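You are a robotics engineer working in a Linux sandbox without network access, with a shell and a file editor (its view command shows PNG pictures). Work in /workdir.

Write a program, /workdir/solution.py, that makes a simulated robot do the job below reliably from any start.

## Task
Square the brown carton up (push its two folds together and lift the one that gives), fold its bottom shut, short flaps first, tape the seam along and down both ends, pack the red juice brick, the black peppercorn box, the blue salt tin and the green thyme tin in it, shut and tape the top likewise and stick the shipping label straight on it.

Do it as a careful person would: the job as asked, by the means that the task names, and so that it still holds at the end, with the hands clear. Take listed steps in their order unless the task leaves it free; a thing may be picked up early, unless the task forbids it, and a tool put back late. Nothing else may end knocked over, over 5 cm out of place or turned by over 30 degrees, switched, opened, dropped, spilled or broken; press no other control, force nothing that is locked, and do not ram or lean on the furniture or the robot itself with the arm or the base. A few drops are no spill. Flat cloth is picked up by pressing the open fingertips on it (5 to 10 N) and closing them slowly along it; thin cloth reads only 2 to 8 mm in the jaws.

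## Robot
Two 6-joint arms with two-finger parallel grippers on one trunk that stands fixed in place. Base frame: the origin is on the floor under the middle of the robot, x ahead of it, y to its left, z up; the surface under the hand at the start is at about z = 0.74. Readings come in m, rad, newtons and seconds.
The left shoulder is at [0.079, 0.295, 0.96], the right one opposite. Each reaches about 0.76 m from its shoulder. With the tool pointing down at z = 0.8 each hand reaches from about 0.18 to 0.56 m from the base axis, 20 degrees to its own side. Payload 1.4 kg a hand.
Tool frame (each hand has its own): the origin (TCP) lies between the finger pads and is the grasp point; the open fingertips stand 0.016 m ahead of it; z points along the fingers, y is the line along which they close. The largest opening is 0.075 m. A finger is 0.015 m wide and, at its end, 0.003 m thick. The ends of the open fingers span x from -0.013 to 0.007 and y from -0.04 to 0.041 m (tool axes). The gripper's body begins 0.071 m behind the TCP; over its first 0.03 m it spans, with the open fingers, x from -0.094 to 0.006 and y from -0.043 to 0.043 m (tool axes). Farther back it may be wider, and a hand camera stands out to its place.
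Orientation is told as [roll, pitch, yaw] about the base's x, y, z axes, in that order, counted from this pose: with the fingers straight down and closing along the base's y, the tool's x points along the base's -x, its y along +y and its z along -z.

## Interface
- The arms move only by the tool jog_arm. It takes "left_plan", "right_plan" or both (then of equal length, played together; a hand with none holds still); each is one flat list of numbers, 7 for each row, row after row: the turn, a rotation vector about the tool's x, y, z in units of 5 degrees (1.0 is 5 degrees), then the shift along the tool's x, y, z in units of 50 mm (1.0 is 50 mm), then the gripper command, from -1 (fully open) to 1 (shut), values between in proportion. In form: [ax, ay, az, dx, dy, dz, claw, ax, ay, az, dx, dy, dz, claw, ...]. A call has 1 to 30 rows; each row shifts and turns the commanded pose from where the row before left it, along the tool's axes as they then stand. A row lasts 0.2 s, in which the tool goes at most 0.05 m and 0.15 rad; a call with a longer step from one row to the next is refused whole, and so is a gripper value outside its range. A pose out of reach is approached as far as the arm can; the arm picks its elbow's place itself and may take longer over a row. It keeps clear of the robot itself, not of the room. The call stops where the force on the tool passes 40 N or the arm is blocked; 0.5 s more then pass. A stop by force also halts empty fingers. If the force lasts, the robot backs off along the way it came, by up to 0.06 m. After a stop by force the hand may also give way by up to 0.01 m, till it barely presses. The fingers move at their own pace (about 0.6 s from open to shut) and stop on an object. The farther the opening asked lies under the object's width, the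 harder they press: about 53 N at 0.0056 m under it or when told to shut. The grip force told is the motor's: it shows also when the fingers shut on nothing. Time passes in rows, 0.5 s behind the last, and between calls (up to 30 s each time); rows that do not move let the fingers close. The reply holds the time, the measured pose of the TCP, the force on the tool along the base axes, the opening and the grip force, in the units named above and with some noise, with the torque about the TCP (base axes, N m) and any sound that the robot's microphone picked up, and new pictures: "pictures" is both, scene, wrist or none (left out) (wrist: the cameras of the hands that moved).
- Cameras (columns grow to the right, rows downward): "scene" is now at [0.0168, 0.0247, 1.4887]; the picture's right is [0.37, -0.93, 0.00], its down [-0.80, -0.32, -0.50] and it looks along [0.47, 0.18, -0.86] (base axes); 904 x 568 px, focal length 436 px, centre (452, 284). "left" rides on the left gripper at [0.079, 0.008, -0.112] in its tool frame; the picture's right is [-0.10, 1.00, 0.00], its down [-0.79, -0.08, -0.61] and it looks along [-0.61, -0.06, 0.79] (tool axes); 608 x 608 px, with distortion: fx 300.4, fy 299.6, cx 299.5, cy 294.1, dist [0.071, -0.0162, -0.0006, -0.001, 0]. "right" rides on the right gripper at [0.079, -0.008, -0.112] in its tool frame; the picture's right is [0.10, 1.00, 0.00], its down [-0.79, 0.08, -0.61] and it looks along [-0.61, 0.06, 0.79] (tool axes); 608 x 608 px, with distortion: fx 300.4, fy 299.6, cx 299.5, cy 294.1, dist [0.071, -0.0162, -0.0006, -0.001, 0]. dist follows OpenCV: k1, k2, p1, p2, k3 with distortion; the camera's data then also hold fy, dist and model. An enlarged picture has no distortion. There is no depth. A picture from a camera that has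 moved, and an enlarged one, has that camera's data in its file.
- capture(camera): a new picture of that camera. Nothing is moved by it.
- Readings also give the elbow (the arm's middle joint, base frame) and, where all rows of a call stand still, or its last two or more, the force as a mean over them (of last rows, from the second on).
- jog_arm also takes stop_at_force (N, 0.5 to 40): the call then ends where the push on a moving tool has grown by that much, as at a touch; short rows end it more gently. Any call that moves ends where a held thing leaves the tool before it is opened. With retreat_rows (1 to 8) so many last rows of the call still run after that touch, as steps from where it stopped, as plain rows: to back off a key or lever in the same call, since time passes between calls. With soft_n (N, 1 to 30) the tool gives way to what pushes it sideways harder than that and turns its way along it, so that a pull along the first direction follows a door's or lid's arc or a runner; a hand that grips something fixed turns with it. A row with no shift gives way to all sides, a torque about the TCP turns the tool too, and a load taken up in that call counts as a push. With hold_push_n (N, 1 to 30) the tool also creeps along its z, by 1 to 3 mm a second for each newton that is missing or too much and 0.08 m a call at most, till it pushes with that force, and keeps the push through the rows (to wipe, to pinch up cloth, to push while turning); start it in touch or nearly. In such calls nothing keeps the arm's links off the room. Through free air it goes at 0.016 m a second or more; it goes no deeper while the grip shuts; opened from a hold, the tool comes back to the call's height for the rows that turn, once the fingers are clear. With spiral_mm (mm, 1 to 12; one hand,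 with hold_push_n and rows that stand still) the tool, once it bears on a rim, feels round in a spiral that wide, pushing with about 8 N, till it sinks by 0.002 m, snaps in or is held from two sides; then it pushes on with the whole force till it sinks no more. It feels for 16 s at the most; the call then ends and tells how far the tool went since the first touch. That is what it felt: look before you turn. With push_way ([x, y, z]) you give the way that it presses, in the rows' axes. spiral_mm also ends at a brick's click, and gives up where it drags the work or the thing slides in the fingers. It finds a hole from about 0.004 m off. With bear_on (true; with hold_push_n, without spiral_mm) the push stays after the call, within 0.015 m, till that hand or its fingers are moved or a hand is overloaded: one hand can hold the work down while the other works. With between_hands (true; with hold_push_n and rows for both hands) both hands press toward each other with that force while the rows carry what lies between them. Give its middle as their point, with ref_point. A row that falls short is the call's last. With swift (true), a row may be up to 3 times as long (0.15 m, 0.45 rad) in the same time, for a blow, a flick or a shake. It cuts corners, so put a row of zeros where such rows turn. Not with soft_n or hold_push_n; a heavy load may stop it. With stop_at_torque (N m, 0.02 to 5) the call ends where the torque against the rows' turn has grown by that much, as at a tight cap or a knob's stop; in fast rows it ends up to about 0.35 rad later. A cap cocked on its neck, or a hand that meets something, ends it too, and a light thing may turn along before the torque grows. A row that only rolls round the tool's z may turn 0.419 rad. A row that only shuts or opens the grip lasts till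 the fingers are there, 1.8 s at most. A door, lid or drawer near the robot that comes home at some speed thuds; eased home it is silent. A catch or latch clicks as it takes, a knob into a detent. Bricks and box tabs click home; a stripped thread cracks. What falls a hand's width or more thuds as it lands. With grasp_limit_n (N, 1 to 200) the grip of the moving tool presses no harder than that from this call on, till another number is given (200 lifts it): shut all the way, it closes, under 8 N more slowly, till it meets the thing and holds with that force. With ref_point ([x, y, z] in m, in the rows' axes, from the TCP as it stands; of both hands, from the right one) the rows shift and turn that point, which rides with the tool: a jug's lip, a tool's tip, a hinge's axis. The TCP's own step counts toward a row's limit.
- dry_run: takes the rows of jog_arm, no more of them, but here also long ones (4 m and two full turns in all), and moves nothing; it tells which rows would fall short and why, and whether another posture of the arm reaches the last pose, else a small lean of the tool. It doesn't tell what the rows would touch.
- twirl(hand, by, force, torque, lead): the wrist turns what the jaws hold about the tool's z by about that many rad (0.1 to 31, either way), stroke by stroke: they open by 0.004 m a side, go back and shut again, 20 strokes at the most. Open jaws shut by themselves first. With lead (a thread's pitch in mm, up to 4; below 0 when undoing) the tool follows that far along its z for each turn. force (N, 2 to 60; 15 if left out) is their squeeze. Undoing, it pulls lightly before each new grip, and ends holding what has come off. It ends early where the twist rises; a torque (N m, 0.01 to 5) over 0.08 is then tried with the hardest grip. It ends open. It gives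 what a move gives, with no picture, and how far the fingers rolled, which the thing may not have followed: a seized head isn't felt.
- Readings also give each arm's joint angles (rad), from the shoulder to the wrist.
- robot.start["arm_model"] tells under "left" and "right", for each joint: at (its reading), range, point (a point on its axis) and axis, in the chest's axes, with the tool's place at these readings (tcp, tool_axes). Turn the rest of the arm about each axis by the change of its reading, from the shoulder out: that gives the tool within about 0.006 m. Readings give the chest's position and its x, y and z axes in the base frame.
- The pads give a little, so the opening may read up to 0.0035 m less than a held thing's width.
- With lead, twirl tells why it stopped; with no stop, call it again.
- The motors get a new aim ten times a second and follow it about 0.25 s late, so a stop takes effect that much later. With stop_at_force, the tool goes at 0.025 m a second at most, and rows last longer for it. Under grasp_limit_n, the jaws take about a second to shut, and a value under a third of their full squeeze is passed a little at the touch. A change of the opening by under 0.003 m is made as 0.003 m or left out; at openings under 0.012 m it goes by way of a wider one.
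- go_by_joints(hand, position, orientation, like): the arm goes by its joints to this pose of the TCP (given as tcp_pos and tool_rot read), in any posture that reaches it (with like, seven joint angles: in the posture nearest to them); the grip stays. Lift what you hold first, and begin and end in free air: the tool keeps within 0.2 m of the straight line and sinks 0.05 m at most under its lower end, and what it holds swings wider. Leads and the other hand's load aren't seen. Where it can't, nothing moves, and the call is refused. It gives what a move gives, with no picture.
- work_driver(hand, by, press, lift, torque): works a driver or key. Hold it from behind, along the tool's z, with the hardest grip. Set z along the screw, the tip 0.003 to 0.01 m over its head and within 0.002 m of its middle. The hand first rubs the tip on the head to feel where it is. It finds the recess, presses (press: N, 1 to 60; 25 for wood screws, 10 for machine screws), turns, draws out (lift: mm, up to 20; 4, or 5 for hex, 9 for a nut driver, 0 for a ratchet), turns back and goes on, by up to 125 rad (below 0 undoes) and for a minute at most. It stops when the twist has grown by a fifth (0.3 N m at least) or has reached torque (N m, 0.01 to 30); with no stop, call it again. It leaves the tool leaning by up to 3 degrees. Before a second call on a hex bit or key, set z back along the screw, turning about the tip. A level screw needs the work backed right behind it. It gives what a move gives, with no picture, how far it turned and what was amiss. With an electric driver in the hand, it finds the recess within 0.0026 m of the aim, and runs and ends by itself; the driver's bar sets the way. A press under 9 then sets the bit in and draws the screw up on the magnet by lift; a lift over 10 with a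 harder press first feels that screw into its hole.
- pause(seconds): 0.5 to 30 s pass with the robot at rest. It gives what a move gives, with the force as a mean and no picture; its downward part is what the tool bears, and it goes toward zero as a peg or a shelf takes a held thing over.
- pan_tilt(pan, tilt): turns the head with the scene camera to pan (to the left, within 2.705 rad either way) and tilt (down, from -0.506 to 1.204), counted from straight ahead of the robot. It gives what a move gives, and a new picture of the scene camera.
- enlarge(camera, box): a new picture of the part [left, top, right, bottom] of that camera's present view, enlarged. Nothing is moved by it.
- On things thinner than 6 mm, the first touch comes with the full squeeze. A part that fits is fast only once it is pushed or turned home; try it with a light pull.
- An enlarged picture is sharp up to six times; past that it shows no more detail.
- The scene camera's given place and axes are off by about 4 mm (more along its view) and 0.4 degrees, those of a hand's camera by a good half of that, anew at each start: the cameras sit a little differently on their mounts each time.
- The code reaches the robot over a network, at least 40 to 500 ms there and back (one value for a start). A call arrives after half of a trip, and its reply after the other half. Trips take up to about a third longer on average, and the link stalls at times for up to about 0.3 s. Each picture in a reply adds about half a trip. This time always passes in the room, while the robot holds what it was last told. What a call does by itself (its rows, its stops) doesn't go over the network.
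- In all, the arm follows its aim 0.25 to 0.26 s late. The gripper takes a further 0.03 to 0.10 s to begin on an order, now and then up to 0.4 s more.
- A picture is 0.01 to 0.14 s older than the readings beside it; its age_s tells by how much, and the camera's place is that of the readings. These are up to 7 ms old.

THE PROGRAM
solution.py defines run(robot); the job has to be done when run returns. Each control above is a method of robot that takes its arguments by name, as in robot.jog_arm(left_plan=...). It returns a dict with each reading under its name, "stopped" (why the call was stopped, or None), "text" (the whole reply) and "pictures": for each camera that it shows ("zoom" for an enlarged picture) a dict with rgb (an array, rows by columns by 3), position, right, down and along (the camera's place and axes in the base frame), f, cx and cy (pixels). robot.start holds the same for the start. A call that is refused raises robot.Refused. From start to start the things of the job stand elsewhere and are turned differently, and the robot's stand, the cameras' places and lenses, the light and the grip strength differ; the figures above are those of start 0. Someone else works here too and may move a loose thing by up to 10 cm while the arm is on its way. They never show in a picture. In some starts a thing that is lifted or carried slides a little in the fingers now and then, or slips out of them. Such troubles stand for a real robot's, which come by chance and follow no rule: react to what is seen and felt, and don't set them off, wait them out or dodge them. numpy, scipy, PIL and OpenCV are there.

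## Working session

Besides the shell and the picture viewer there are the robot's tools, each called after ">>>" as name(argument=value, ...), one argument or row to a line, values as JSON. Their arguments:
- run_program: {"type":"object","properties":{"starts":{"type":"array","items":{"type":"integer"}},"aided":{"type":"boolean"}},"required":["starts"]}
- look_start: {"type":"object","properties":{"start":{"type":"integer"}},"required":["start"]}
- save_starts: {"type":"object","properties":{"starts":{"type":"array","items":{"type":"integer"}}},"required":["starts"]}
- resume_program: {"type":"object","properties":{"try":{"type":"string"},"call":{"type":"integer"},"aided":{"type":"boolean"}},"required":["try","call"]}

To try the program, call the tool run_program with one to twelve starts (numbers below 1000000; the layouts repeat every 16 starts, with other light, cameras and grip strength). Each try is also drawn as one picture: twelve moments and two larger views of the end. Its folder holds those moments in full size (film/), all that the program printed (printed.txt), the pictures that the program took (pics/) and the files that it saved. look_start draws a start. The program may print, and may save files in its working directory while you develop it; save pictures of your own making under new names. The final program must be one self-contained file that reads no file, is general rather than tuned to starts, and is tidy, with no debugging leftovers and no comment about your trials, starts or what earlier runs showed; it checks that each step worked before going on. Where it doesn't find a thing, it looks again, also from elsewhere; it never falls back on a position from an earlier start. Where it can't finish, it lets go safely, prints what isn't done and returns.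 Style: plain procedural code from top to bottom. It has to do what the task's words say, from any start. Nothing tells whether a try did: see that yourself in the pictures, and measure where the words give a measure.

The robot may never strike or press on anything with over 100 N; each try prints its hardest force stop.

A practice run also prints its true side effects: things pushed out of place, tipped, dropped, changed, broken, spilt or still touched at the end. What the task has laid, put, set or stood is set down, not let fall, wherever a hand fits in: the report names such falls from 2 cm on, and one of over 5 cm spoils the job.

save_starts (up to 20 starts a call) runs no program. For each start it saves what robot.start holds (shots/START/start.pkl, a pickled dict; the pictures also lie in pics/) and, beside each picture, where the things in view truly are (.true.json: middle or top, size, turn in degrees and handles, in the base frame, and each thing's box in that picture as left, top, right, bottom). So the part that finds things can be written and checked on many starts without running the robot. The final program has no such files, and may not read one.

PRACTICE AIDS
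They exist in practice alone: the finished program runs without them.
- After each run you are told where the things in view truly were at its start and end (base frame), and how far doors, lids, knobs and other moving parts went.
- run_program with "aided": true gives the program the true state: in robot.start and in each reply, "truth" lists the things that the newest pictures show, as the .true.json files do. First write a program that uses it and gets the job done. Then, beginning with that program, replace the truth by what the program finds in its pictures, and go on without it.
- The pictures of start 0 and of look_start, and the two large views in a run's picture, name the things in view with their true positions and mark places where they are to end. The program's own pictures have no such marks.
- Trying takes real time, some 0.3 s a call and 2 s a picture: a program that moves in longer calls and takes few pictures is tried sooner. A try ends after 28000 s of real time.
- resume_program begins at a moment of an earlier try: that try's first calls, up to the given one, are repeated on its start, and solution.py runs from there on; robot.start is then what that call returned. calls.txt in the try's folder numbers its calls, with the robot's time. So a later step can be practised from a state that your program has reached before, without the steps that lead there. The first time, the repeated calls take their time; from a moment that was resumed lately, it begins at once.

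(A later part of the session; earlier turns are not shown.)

```bash
cd /workdir && cat src/d_square.py src/e_gun.py
```

```text
# ---- measuring the carton; its frame K is in its middle, with x toward the left wall and z toward the top
def carton_state(): return S['K'], S['skew'], S['flaps']
def set_carton(K, skew, flaps):
    S.update(K=K, skew=skew, flaps=np.array(flaps, float)); S['things']['carton'] = panels(*carton_state())
def stages(states):
    """The carton's boards, each with a frame for every one of these states."""
    return [(np.array([b[0] for b in same]), same[0][1]) for same in zip(*[panels(*state) for state in states])]
def resting(K, skew, flaps):
    """The carton's frame, moved up or down till its lowest corner is on the table."""
    return shifted(K, (TABLE - min(at(T, CORNERS * half)[:, 2].min() for T, half in panels(K, skew, flaps))) * Z)
def sheet():
    """The frame of the lying carton's front wall."""
    K = S['K']
    return place(*at(K, V(np.cos(S['skew']), -np.sin(S['skew']), 0) * WIDTH / 2)[:2], heading(K[:3, 2]))
def fit_carton(pic, K, skew, flaps, give_skew, give_flaps, reaches=(48, 32, 16, 8, 5)):
    """The carton's state near this one that best fits the picture, and the share of its outline that does."""
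    def state(x):
        a, T = skew + x[3], slid(K, x)
        if abs(K[2, 1]) > 0.7: T[2, 3] = TABLE + BOARD + np.sin(a) * WIDTH / 2
        return T, a, flaps + x[4:].reshape(2, 4)
    give_skew = 0.5 if S['taped'].any() else give_skew
    spread = np.r_[0.02, 0.02, 10 * D, give_skew * D, np.where(S['taped'][:, None], 0.01, give_flaps * np.ones((2, 4))).ravel() * D]
    fits = [fit_outline([pic], 'brown', lambda x: solids(panels(*state(x))), V(0, 0, 0, s * give_skew * D, *[0] * 8), spread, reaches, part=0.6) for s in (0, -1, 1)[:1 + 2 * (give_skew > 2)]]
    x, share = max(fits, key=lambda f: f[1]); x[4:] *= (spread[4:] > 3.5 * D) | (np.abs(x[4:]) > 6 * D)
    return state(x), share
RIM = np.array([(x, 1, 0, 1, 0, 0) for x in np.linspace(-0.9, 0.9, 20)] + [(x, y, 0, 0, 1, 0) for x in (-1, 1) for y in np.linspace(-0.5, 0.9, 7)])
def rim_shows(pic, boards, k):
    """How well the free rim of one board lies on steps in brightness, where the other boards don't hide it."""
    T, half = boards[k]; P = at(T, RIM[:, :3] * half); uv = pixel(pic, P); normal = unit(pixel(pic, P + 0.001 * RIM[:, 3:] @ T[:3, :3].T) - uv)[:, ::-1] * (1, -1)
    rays = P[:, None] + unit(pic['T'][:3, 3] - P)[:, None] * np.arange(0.005, 0.2, 0.004)[:, None]
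    free = np.min([box_gap(b, rays).min(1) for b in boards[:k] + boards[k + 1:]], 0) > 0.0005
    (_, one, clear), (_, two, _) = [edges(dict(pic, hidden=pic['robot']), tone(pic, 'bright'), uv, way * normal, 8) for way in (1, -1)]
    return np.mean(free * clear * (np.minimum(np.maximum(one, two) / 0.3, 1) - 0.4))
def short_flaps(pic, K, skew, flaps):
    """The flaps with the upper short ones put right, as these hardly show in the outline: the near one by its rim, and folded ones by the long flaps on them."""
    end = upper_end(K); near = ends(K)[0]; long = flaps[end, [0, 2]].max() / D
    angle = max(V(-56, -50, -44, -4, 0, 4, 40, 46, 52) * D, key=lambda a: rim_shows(pic, panels(K, skew, turned(flaps, end, {near: a})), 4 + 4 * end + near))
    if long < 20 and abs(angle - flaps[end, near]) > 25 * D: flaps = turned(flaps, end, {near: angle})
    return turned(flaps, end, {i: np.interp(long, (4, 8, 30, 45, 90), (48, 62, 82, 87, 90)) * D for i in (1, 3) if flaps[end, i] > 25 * D})
def carton_picture(K, half):
    """A close-up of the carton, with what else looks brown hidden: the floor, the walls, the tape roll and the red brick."""
    pic = close_up(K[:3, 3], half); behind = solids([(S['at']['table'] @ offset(0, -0.2, 0), TOP[1] + 0.2 * Y), S['things']['leaflet'][0]])
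    pic['robot'] = pic['hidden'].copy(); pic['hidden'] |= 1 - paint(pic, behind) | paint(pic, [body for name in ('gun', 'red juice brick') for body in solids(S['things'].get(name, [])[:1])])
    return pic
def carton_shows(guesses, skew, flaps):
    """Fit the carton's place, its skew and its flaps to a close-up, these within about so many degrees of one of the guesses; gives whether it fits."""
    pic = carton_picture(S['K'], 0.22)
    fits = [fit_carton(pic, *guess, skew, flaps) for guess in guesses]; state, share = fits[np.argmax([f[1] - 0.01 * k for k, f in enumerate(fits)])]
    P('  shares', np.round([f[1] for f in fits], 2))  # dev
    wide = carton_picture(S['K'], 0.4) if share < 0.7 else None
    for K, *shape in guesses if share < 0.7 else []:
        bodies = solids(panels(np.eye(4), *shape))
        K = max((refine([wide], 'brown', bodies, slid(K, x), 0.035) for x in itertools.product(V(0, -0.07, 0.07), V(0, -0.07, 0.07), V(0, -25, 25) * D)), key=lambda f: f[1])[0]
        pic = carton_picture(K, 0.22); state, share = max((state, share), fit_carton(pic, K, *shape, skew, flaps), key=lambda f: f[1])
    for i in (0, 2, 1, 3) * 2:
        K, a, f = state; end = int(K[2, 2] > 0.7 or S['taped'][0])
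        if share > 0.78 or S['taped'][end]: break
        fits = [fit_carton(pic, K, a, turned(f, end, {i: angle * D}), 1, 4, (10, 5)) for angle in range(-60, 91 if i % 2 else 46, 15)]
        state, share = max([(state, share), *[fit for fit in fits if fit[1] > share + 0.02]], key=lambda fit: fit[1] + 0.3 * rim_shows(pic, panels(*fit[0]), 4 + 4 * end + i))
    if share > 0.55: set_carton(*state[:2], short_flaps(pic, *state) if abs(state[0][2, 2]) > 0.7 else state[2])
    report('measured %.2f' % share, pic)  # dev
    return share > 0.55
def measure(skew=1, flaps=1):
    """Look at the carton, also with the head turned if need be, and then at the loose things."""
    park(); guesses = [carton_state()] + S.pop('before', [])
    for turn in (0, 0.35, -0.35):
        if turn: turn_head(heading(S['K'][:3, 3]) + turn, 1.1)
        if carton_shows(guesses, skew + 10 * abs(turn), flaps + 20 * abs(turn)): break
    else: raise Failed('the carton cannot be made out')
    if turn: turn_head(S['pan'])
    watch()
    return True
def let_go():
    """Take the force off the hands; open the empty ones a little, and draw them back the way that has most room; put back what the others hold."""
    hands = [hand for hand in HANDS if S['held'][hand] is None]
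    for hand in S['adrift']: attempt(settle, hand, joints(hand))
    for hand in hands: attempt(play, {hand: [joints(hand)]}, 0.1, {hand: max(S['width'][hand], min(opening(hand) + 0.012, 0.075))}, grasp_limit_n=200)
    for hand in hands:
        T = pose(hand)
        if gap(hand, joints(hand), skip=['arm']) > 0.04: continue
        options = ways(lambda back, up: [shifted(T, d * unit(up * Z - back * T[:3, 2])) for d in (0.03, 0.06)], (1, 0.3), (0, 0.5, 1))
        way, rating = pick(hand, np.eye(4), options, 0.005)
        if rating > -100: attempt(go, hand, *way)
    for hand in HANDS:
        if S['taken'][hand]: attempt(play, {hand: [joints(hand)]}, 0.1); attempt(put_back, hand)
def attempt(step, *arguments, **named):
    """Do a step; gives what kept it from its end, if anything did."""
    try: step(*arguments, **named)
    except Failed as error:
        P('TROUBLE', error)  # dev
        return str(error)
def persist(step, done, tries=3, strict=False):
    """Do a step till the check after it holds."""
    for _ in range(tries):
        P('STEP', step.__name__, S['n'], round(S['last']['t']))  # dev
        before = carton_state(); trouble = attempt(step); S['before'] = [before]; S.pop('least', None)
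        if trouble: let_go()
        good = done(); S.pop('before', None)
        if good and not (trouble and strict):
            S['apart'] = 0.005
            return
    raise Failed(trouble or 'the check after it failed')
def best(*rated):
    """The ways among these that all can be gone."""
    if min(r[1] for r in rated) < S.pop('least', -0.7): raise Failed('the hands cannot reach that')
    return rated
# ---- squaring the carton up
def sheet_room(C):
    """The room round the flat carton in this frame, which has to stay on the table."""
    return min(clearance([(C @ SHEET[0], SHEET[1])]), inside(at(C, SHEET[0][:3, 3])) - 0.05)
def sheet_path(C, goal):
    """Frames on the flat carton's way to a goal: straight, or with its turn made at a spot that has room for it."""
    a, b = C @ SHEET[0], goal @ SHEET[0]; need = min(sheet_room(C), 0.012) - 0.002
    def path(spot):
        stops = [a, b] if spot is None else [a, frame(a[:3, :3], spot), frame(b[:3, :3], spot), b]
        count = lambda u, v: int(max(norm(u[:3, 3] - v[:3, 3]) / 0.02, norm(logm(u[:3, :3].T @ v[:3, :3])) / 0.1)) + 2
        return [C] + [between(u, v, t) @ inv(SHEET[0]) for u, v in zip(stops, stops[1:]) for t in np.linspace(0, 1, count(u, v))[1:]]
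    spots = spread_over(a, V(0.24, 0.24), 0.03); prices = norm(spots - a[:3, 3]) + norm(spots - b[:3, 3])
    spot, rating = search(lambda p: (1 + (sheet_room(T) - need) / 0.01 for T in path(p)[::-1]), [None, *spots], np.r_[0, prices])
    return path(spot), rating
def dragging_ways(path):
    """For each hand, the best way for its open fingertips to ride on the flat carton through these frames."""
    frames = np.array([path[0], *path, path[-1]]); heights = [0.05] + [0.011] * len(path) + [0.05]; other = None
    spots = [V(x, y, 0) for x in (-0.09, 0, 0.09) for y in (0.065, -0.03, -0.12, -0.21)]; left = lambda p: at(path[len(path) // 2], p)[1]
    for hand in ('right', 'left'):
        spots = sorted(spots, key=left, reverse=hand == 'left'); turn = -heading(frames[len(path) // 2][:3, 0]) / D
        toward = turn + (40 if hand == 'right' else -40)
        options = ways(lambda p, lean, camera: [tool(lean, toward, camera, *p[:2], z) for z in heights], spots[:9], (0, 14, -14), (180, 135, -135, 90, -90))
        W, rating = pick(hand, frames, options, 0.015, width=0.05, touch=['table'], skip=['carton'] + ['arm'] * (other is None), other=other)
        other = ik(hand, W[::2])[0]
        yield W, rating
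def drag(path):
    """Drag the flat carton along this path under both hands' fingertips, as far as they can follow it."""
    count, rating = search(lambda n: (r for _, r in dragging_ways(path[:n])), range(len(path), 1, -1), np.linspace(0, 1, len(path) - 1))
    riders = {hand: W for hand, (W, rating) in zip(('right', 'left'), best(*dragging_ways(path[:count])))}
    for hand, W in riders.items(): travel(hand, W[0], 0.05)
    for hand, W in riders.items(): servo(hand, shifted(W[1], 0.012 * Z))
    play({hand: bear(hand, W[1], -6 * Z) for hand, W in riders.items()}, 0.05)
    play({hand: bear(hand, W[2:-1], -6 * Z + 2.5 * unit(np.diff(W[1:-1, :3, 3], axis=0) + 1e-6)) for hand, W in riders.items()}, 0.05)
    pulls = dict.fromkeys(HANDS, 0)
    for _ in range(4):
        lags = {hand: (W[-2][:3, 3] - tip(hand)) * V(1, 1, 0) for hand, W in riders.items()}
        if max(map(norm, lags.values())) < 0.004: break
        pulls = {hand: pulls[hand] + unit(lag) * min(250 * norm(lag), 2) for hand, lag in lags.items()}
        play({hand: bear(hand, W[-2], -6 * Z + 2.5 * unit((W[-2] - W[-3])[:3, 3] + 1e-6) + pulls[hand]) for hand, W in riders.items()}, 0.05)
    loc(path[count - 1], 'dragged')  # dev
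    play({hand: bear(hand, W[-2:]) for hand, W in riders.items()}, 0.08)
    set_carton(lying(path[count - 1], S['skew']), S['skew'], S['flaps'])
def pinch(half, side, slant, along, flip):
    """A pose in a flap's frame with the jaws near its corner, slanted from along the hinge toward the hinge."""
    z = V(-side * np.cos(slant * D), -np.sin(slant * D), 0)
    return frame(axes(z, np.cross(z, Z) * flip), V(side * (half - 0.018 - along), FLAP / 2 - 0.018, 0) + 0.012 * z)
def feel_flap(hand):
    if not 0.001 < opening(hand) < 0.006: raise Failed('the flap is not in the hand')
def grab_flap(hand): jaws(hand, 0); feel_flap(hand)
def turned(flaps, end, angles):
    flaps = flaps.copy()
    for i, a in angles.items(): flaps[end, i] = a
    return flaps
def raised(C, skew, angle=88):
    """The lying carton's state with these degrees of skew, and the back bottom flap raised by so many."""
    return lying(C, skew * D), skew * D, turned(S['flaps'], 0, {2: -angle * D})
def back_flap(*state): return panels(*raised(*state))[6][0]
def flap_edge(angle): return V(0.003 - HEIGHT / 2 - FLAP * np.cos(angle * D), -0.2, 0.006 + FLAP * np.sin(angle * D))
def from_below(R, p): return frame(R, p + np.sign(R[2, 1]) * R[:, 1] * 0.02)
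def opening_ways(C):
    """The right hand's way under the back flap and over with it, and the left hand's onto the back wall, onto the front flap, and to the left fold."""
    flaps = [back_flap(np.eye(4), *state) for state in ((2, 42), (2, 65), (2,), (30,), (60,), (85,), (105,), (120,), (135,), (88, 45))]
    def way(flip, toward, slant, lean):
        R = aim_axes(lean * D, toward * D, (toward + 90 * flip) * D); grip = pinch(0, -1, slant, 0.032, flip) @ offset(0, 0, -0.002)
        return [from_below(R, p) for p in (V(-0.145, -0.2, 0.04), V(-0.145, -0.2, 0), flap_edge(42))] + [F @ grip for F in flaps] + [flaps[-1] @ grip @ offset(0, 0, -0.045)]
    W, rating = pick('right', C, ways(way, (1, -1), (0, 12, -12, 24), (90, 78, 102, 66, 114, 126), (48, 54)), 0.015, width=0.04, touch=['table'], skip=['arm', 'carton']); Q = ik('right', W)[0]
    yield W, rating
    presses = ways(lambda y, lean, toward, camera: [tool(lean, toward, camera, -0.015, y, z) for z in (0.05, 0.011)], (-0.1, -0.085, -0.07), (12, 20, 26), (-60, -30, -90), (180, 135, -135, 90, -90))
    yield pick('left', C, presses, 0.02, width=0.04, touch=['table'], skip=['carton'], other=[*Q[:4], ik('right', shifted(W[2], C[:3, :3] @ V(0.02, 0.005, 0.02)))[0]])
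    pins = ways(lambda x, y, lean, toward, camera: [tool(lean, toward, camera, x, y, 0.004) @ offset(0, 0, -back) for back in (0.09, 0, 0, 0, 0, 0, 0, 0.09)], (-0.098, -0.108), (-0.07, -0.064), (48, 54, 42), (0, -12, -24, 12), (90, -90))
    yield pick('left', C, pins, 0.008, width=0, touch=['table', 'carton'], other=Q[5:10], carton=stages([raised(C, skew) for skew in (2, 2, 15, 30, 45, 75, 102, 58)]))
    stops = ways(lambda lean, toward, camera, x: [tool(lean, toward, camera, x, 0.114 + y, z) for y, z in ((0.03, 0.07), (0, 0), (0.05, 0.08))], (45, 50, 40), (-90, -75, -60, -45), (-90, -120, 180), (-0.03, 0, -0.06))
    yield pick('left', C, stops, 0.008, width=0, touch=['table', 'carton'], other=Q[7:10], carton=stages([raised(C, skew) for skew in (58, 102, 102)]))
def opening_rating(C):
    yield min(sheet_room(C), inside(at(C, [(-0.14, -0.2, 0), (-0.11, -0.07, 0), (-0.06, 0.115, 0)]))) / 0.015
    yield from (clearance(panels(*raised(C, skew))) / 0.015 for skew in (135, 90))
    yield from (r for _, r in opening_ways(C))
def opening_spots():
    """The frames that the flat carton may be opened in, and their prices."""
    C = sheet(); spots = [C] + [place(*p) for p in itertools.product(np.arange(0.42, 0.57, 0.02), np.arange(-0.13, 0.13, 0.025), np.arange(-32, 33, 8) * D)]
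    return spots, np.array([0] + [0.3 + 0.5 * norm((T - C)[:3, 3]) + 0.1 * norm(T[:3, 0] - C[:3, 0]) + 2 * abs(T[0, 3] - 0.485) for T in spots[1:]])
def flap_is_up(): return S['flaps'][0, 2] < -30 * D
def place_sheet():
    """Bring the lying carton to where both hands can work on it."""
    goal, rating = make_room(opening_rating, *opening_spots())
    P('  opening spot', np.round(goal[:2, 3], 3), round(heading(goal[:3, 0]) / D), round(rating, 2))  # dev
    for moves in range(4):
        if min(opening_rating(sheet())) > min(rating, 0.8) - 0.3 - 0.2 * moves: return
        if S['skew'] > 12 * D or flap_is_up(): move_carton(lying(goal, S['skew']), 0)
        else: drag(sheet_path(sheet(), goal)[0])
        measure()
def raise_flap(C, above, low, grip, up, down):
    """Hold the flat carton down, lift the back flap by its edge, and pinch it; gives the frame in which the carton then lies."""
    travel('left', up, 0.04); servo('left', shifted(down, 0.012 * Z)); push('left', down, -14 * Z); anchor = tip('left')
    def slip(): return (tip('left') - anchor) * V(1, 1, 0)
    def spot(*p): return from_below(low[:3, :3], at(C, *p) + slip())
    travel('right', above, 0.04); servo('right', shifted(low, 0.012 * Z)); push('right', low, -3 * Z, 0.04); floor = tip('right')[2] - low[2, 3]
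    go('right', shifted(low, 0.012 * Z))
    for x in (-0.14, -0.13, -0.12):
        servo('right', spot(x, -0.2, floor + 0.003), speed=0.03, limit=5)
        loc(C, 'slide %.4f' % floor)  # dev
    flat = S['flaps'][0, 2] > -6 * D; push('right', pose('right'), 3.5 * flat * C[:3, 0] - 1.5 * Z)
    error = (C[:3, :3].T @ (tip('right') - spot(flap_edge(0))[:3, 3]) + V(0.003, 0, 0.003)) * V(flat, 0, 1)
    loc(C, 'edge'); P('  error', np.round(error, 4))  # dev
    for angle in (8, 18, 30, 42, 30):
        servo('right', spot(flap_edge(angle) + error + min(angle, 18) * 0.0002 * X), limit=10)
        loc(C, 'flap')  # dev
    moved = slip() + C[:3, 0] * error[0]; servo('right', shifted(grip, moved), limit=6); grab_flap('right')
    C = shifted(C, moved); set_carton(*raised(C, 2, 42)); lift_off('left', shifted(down, slip()))
    return C
def lead(C, grip, skew, force, way):
    """Take the pinched back wall to this skew with this force, and with more of it along this way while it lags."""
    T = back_flap(C, skew) @ grip; A = C[:3, :3]
    for more in (0, 2, 4, 6, 8):
        push('right', T, A @ (force + more * way), 0.08); feel_flap('right')
        loc(C, 'lead %d %d' % (skew, more))  # dev
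        if dot(T[:3, 3] - tip('right'), A @ along_arc(skew)) < 0.01: return
    raise Failed('the walls do not give')
def along_arc(skew): return V(0, np.sin(skew * D), np.cos(skew * D))
def lift_wall(C, grip, skew, near, pin):
    """Pin the front flap on the table, and lift the back wall, so that the walls part; gives the frame in which the carton then lies."""
    travel('left', near, 0); go('left', shifted(pin, 0.012 * Z)); servo('left', shifted(pin, 0.008 * Z), limit=5); push('left', pin, -16 * Z); anchor = tip('left')
    loc(C, 'pinned')  # dev
    for angle in [a for a in (15, 30, 45, 60, 75, 90, 102) if a > skew]:
        play({'left': bear('left', pin, -16 * Z - 4 * np.sin(angle * D) * C[:3, 1]), 'right': bear('right', back_flap(C, angle - 8) @ grip, 4 * C[:3, :3] @ along_arc(angle))}, 0.08)
        lead(shifted(C, (tip('left') - anchor) * V(1, 1, 0)), grip, angle, 5 * along_arc(angle), along_arc(angle))
    moved = (tip('left') - anchor) * V(1, 1, 0); C = shifted(C, moved); pin = shifted(pin, moved)
    play({'left': bear('left', [pin] * 3, -14 * Z), 'right': bear('right', [back_flap(C, angle) @ grip for angle in (88, 73, 58)])}, 0.08); set_carton(*raised(C, 58))
    loc(C, 'back')  # dev
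    push('left', pin, 0 * Z); go('left', shifted(pin, 0.01 * Z), shifted(near, moved))
    return C
def push_folds(C, grip, above, stop, away):
    """Push the upper fold toward the lower one, against the left hand, and press it on over so far that the walls spring back to square."""
    A = C[:3, :3]; travel('left', above, 0); servo('left', shifted(stop, 0.015 * Z)); push('left', stop, A @ V(0, -1, -5)); C = shifted(C, 0.006 * A[:, 1])
    for angle, force in ((72, 4), (88, 6), (102, 8)):
        way = unit(0.085 * Y - (back_flap(np.eye(4), angle) @ grip)[:3, 3] * V(0, 1, 1)); push('left', stop, A @ V(0, -0.5 * force, -5)); lead(C, grip, angle, force * way, way)
    play({'left': bear('left', stop, -A[:, 1]), 'right': bear('right', back_flap(C, 106) @ grip, A @ V(0, 2.2, -12))}, 0.08); go('left', shifted(stop, A @ V(0, 0.015, 0.015)), away)
    set_carton(*raised(C, 106)); park('left')
    for angle in (116, 126): lead(C, grip, angle, V(0, 1, -9), -Z)
    attempt(lead, C, grip, 133, V(0, 1, -9), -Z); feel_flap('right'); call('pause', seconds=25)
    play({'right': bear('right', [back_flap(C, angle) @ grip for angle in (126, 109, 92)], np.outer((-5, -3, -2), Z))}, 0.08)
    push('right', [back_flap(C, 90, angle) @ grip for angle in (66, 45)], -2 * Z); jaws('right', 0.03); go('right', back_flap(C, 90, 45) @ grip @ offset(0, 0, -0.045))
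    set_carton(*raised(C, 92, 45))
def open_carton():
    """Pinch the back flap and turn it upright; lift the back wall by it, and push the two folds together."""
    place_sheet(); C = start = sheet(); skew = S['skew'] / D; W, presses, pins, stops = [way for way, _ in best(*opening_ways(C))]; grip = inv(back_flap(C, 2, 42)) @ W[3]
    if flap_is_up():
        T = back_flap(C, skew, 42) @ grip; pinch_flap('right', T @ offset(0, 0, -0.045), T, 0.055)
    else: C = raise_flap(C, *W[:2], W[3], *presses); travel('left', shifted(pins[0], 0.1 * C[:3, 1] + 0.05 * Z), 0)
    loc(C, 'pinched')  # dev
    for angle in (58, 74, 88):
        T = back_flap(C, skew, angle) @ grip; push('right', T, -6 * Z, point=at(inv(T), at(C, 0, -0.2 + WIDTH * (1 - np.cos(skew * D)), 0)))
        loc(C, 'turn')  # dev
    feel_flap('right'); C = shifted(C, (tip('right') - T[:3, 3]) * V(1, 1, 0)); set_carton(*raised(C, skew))
    if skew < 50: C = lift_wall(C, grip, skew, *(C @ inv(start) @ pins[:2]))
    push_folds(C, grip, *(C @ inv(start) @ stops))
def squared():
    """Whether the carton is about square, whichever state a try has left it in."""
    guesses = [raised(sheet(), *state) for state in ((90, 45), (55, 45), (25, 45), (2, 45), (2, 20), (2, 0))]; set_carton(*min(guesses, key=lambda guess: abs(guess[1] - S['skew']) + abs(guess[2] - S['flaps']).max() / 10)); S['before'] = guesses
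    return measure(10, some_flaps(0, [2], 10)) and 81 * D < S['skew'] < 103 * D
def some_flaps(end, which, degrees): return turned(np.ones((2, 4)), end, {i: degrees if i in which else 3 for i in range(4)})
def square_up():
    measure(); persist(open_carton, squared, 4); S['busy'] = []
# ---- taking things, and the tape gun; its frame has x from the handle toward the roller, and z up where it lies
ROLLER, WEIGHT = V(0.1415, -0.0505, 0), V(0.02, -0.005, 0)
GUN_BALLS = np.array([(*(V(0.0345, 0.0075) + 0.027 * level(a * D)[:2]), 0, 0.035) for a in range(0, 360, 60)] + [(*ROLLER[:2], z, 0.013) for z in (-0.018, 0, 0.018)]
                     + [(0.128, -0.028, z, 0.007) for z in (-0.02, 0, 0.02)] + [(0.1, -0.025, -0.022, 0.012)] + [(x, -0.017, 0, 0.018) for x in (-0.14, -0.11, -0.08, -0.05)])
def take(hand, name, grip, width, size, force):
    """Bring the open hand over a thing, make sure with its camera that the thing is there, and grip it where it is so thick."""
    travel(hand, shifted(S['at'][name] @ grip, 0.08 * Z), width)
    pics = [look(hand)]
    if not check(name, pics, 0.012, 0.35):
        G, share, kind = find(name, pics, S['at'][name], V(0.04, 0.04))
        if share > SEEN.get(name, 0.6): set_thing(name, G, kind)
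        if not 0.3 < share <= SEEN.get(name, 0.6) or norm((G - S['at'][name])[:3, 3]) > 0.012: raise Failed('the %s does not lie as it did' % name)
    T = S['at'][name] @ grip; servo(hand, shifted(T, 0.04 * Z)); go(hand, T, speed=0.06); servo(hand, T, limit=5)
    if tip(hand)[2] - T[2, 3] > 0.006: raise Failed('the hand does not get down on the %s' % name)
    jaws(hand, 0, grasp_limit_n=force)
    if abs(opening(hand) - size) > 0.007: raise Failed('the %s is not in the hand' % name)
    S['taken'][hand] = name, S['at'].pop(name), T; del S['things'][name]
    return T
def release(hand, width):
    S['load'][hand] = S['held'][hand] = S['taken'][hand] = None; jaws(hand, width, grasp_limit_n=200)
def put_back(hand):
    """Set what the hand holds down where it was taken; if it has slipped out, it will have to be searched for."""
    name, G, T = S['taken'][hand]; width = opening(hand)
    if width > 0.008: travel(hand, shifted(T, 0.08 * Z), speed=0.15); go(hand, shifted(T, 0.015 * Z)); servo(hand, shifted(T, 0.004 * Z), limit=5); S['load'][hand] = None; go(hand, T, speed=0.05)
    release(hand, min(width + 0.024, 0.075)); set_thing(name, G)
    if width > 0.008: go(hand, shifted(T, 0.08 * Z))
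# The hand's poses in the gun's frame; in the first, which is for taping, the camera is on the roller's side.
GRIPS = [tool(lean, 0, camera, x, -0.017, 0) @ offset(0, 0, 0.018) for lean, camera, x in ((15, 0, -0.05), (15, 180, -0.06), (0, 180, -0.068), (28, 180, -0.055), (-6, 180, -0.071))]
def gun_reach(grip, *frames):
    options = ways(lambda: [shifted(grip, z * Z) for z in (0.08, 0)])
    return min(pick('right', G, options, 0.015, width=0.045, touch=['table'], skip=['gun', 'arm'])[1] for G in frames)
def take_gun(grip):
    S['grip'] = grip; T = take('right', 'gun', grip, 0.055, 0.021, 200)
    carry('right', inv(grip), GUN_BALLS); S['load']['right'] = 3.8 * Z, at(inv(grip), WEIGHT)
    go('right', shifted(T, 0.08 * Z))
    gun('lifted')  # dev
def move_gun(G):
    """Lay the gun into this frame."""
    def carry_gun():
        take_gun(search(lambda grip: [gun_reach(grip, S['at']['gun'], G)], GRIPS, np.arange(len(GRIPS)) * 0.02)[0])
        S['taken']['right'] = 'gun', G, G @ S['grip']; put_back('right')
    def there():
        park(); locate('gun')
        return norm((S['at']['gun'] - G)[:3, 3]) < 0.012 and norm((S['at']['gun'] - G)[:3, 0]) < 0.15
    if not np.allclose(G, S['at']['gun']): persist(carry_gun, there)
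def gun_spot(ratings, otherwise):
    """The best frame for the gun that leaves the work these ratings; one from which it can't be taken for taping is rated otherwise."""
    now = S['at']['gun']
    def rate(G):
        set_thing('gun', G); boxes = S['things']['gun']
        if G is not now: yield min(clearance(boxes, 'gun'), clearance([(shifted(T, 0.1 * Z), half) for T, half in boxes], 'gun') + 0.02, inside(at(G, ROLLER)) + 0.02) / 0.03
        yield max(gun_reach(GRIPS[0], G), otherwise)
        yield max(gun_reach(grip, now, G) for grip in GRIPS)
        yield max(gun_reach(grip, S['home']['gun'], G) for grip in GRIPS)
        yield from ratings()
    points = spread_over(S['at']['table'] @ offset(0, -0.15, 0.029), V(0.305, 0.28), 0.025)
    spots = [frame(rz(turn * D + heading(p - BASE['right'])), p) @ offset(*-WEIGHT) for p in points if norm(p - BASE['right']) < 0.62 for turn in range(-110, 111, 15)]
    G, rating = search(rate, [now] + spots, [0] + [0.25 - 0.5 * min(norm(at(T, GUN_BALLS[:, :3]) - V(0.43, -0.05, TABLE)).min(), 0.4) for T in spots]); set_thing('gun', now)
    P('  gun spot', np.round(G[:2, 3], 3), round(heading(G[:3, 0]) / D), round(rating, 2), 'ready', round(gun_reach(GRIPS[0], G), 1))  # dev
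    return G
def clear_gun():
    """Lay the gun where it is out of the way while the carton is opened."""
    things = dict(S['things']); del S['things']['gun']; goal, rating, in_the_way = plan_room(opening_rating, *opening_spots())
    for name in in_the_way: del S['things'][name]
    P('  opening', np.round(goal[:2, 3], 3), round(heading(goal[:3, 0]) / D), round(rating, 2), in_the_way)  # dev
    def ratings():
        yield from (r + 1 - rating for r in opening_rating(goal))
        yield sheet_path(sheet(), goal)[1]
    G = gun_spot(ratings, 0.6); S['things'] = things; move_gun(G)
def gun(tag):  # dev
    g=truth().get('red tape gun');G=pose('right')@inv(S['grip']);E=inv(G)
    P('   gun',tag,'off',(np.round(at(E,g['centre'])*1e3),round(g['yaw']-heading(G[:3,0])/D),g['tilt']) if g else None,'F',np.round(felt('right',at(inv(S['grip']),ROLLER)),1),'o',opening('right'))
```

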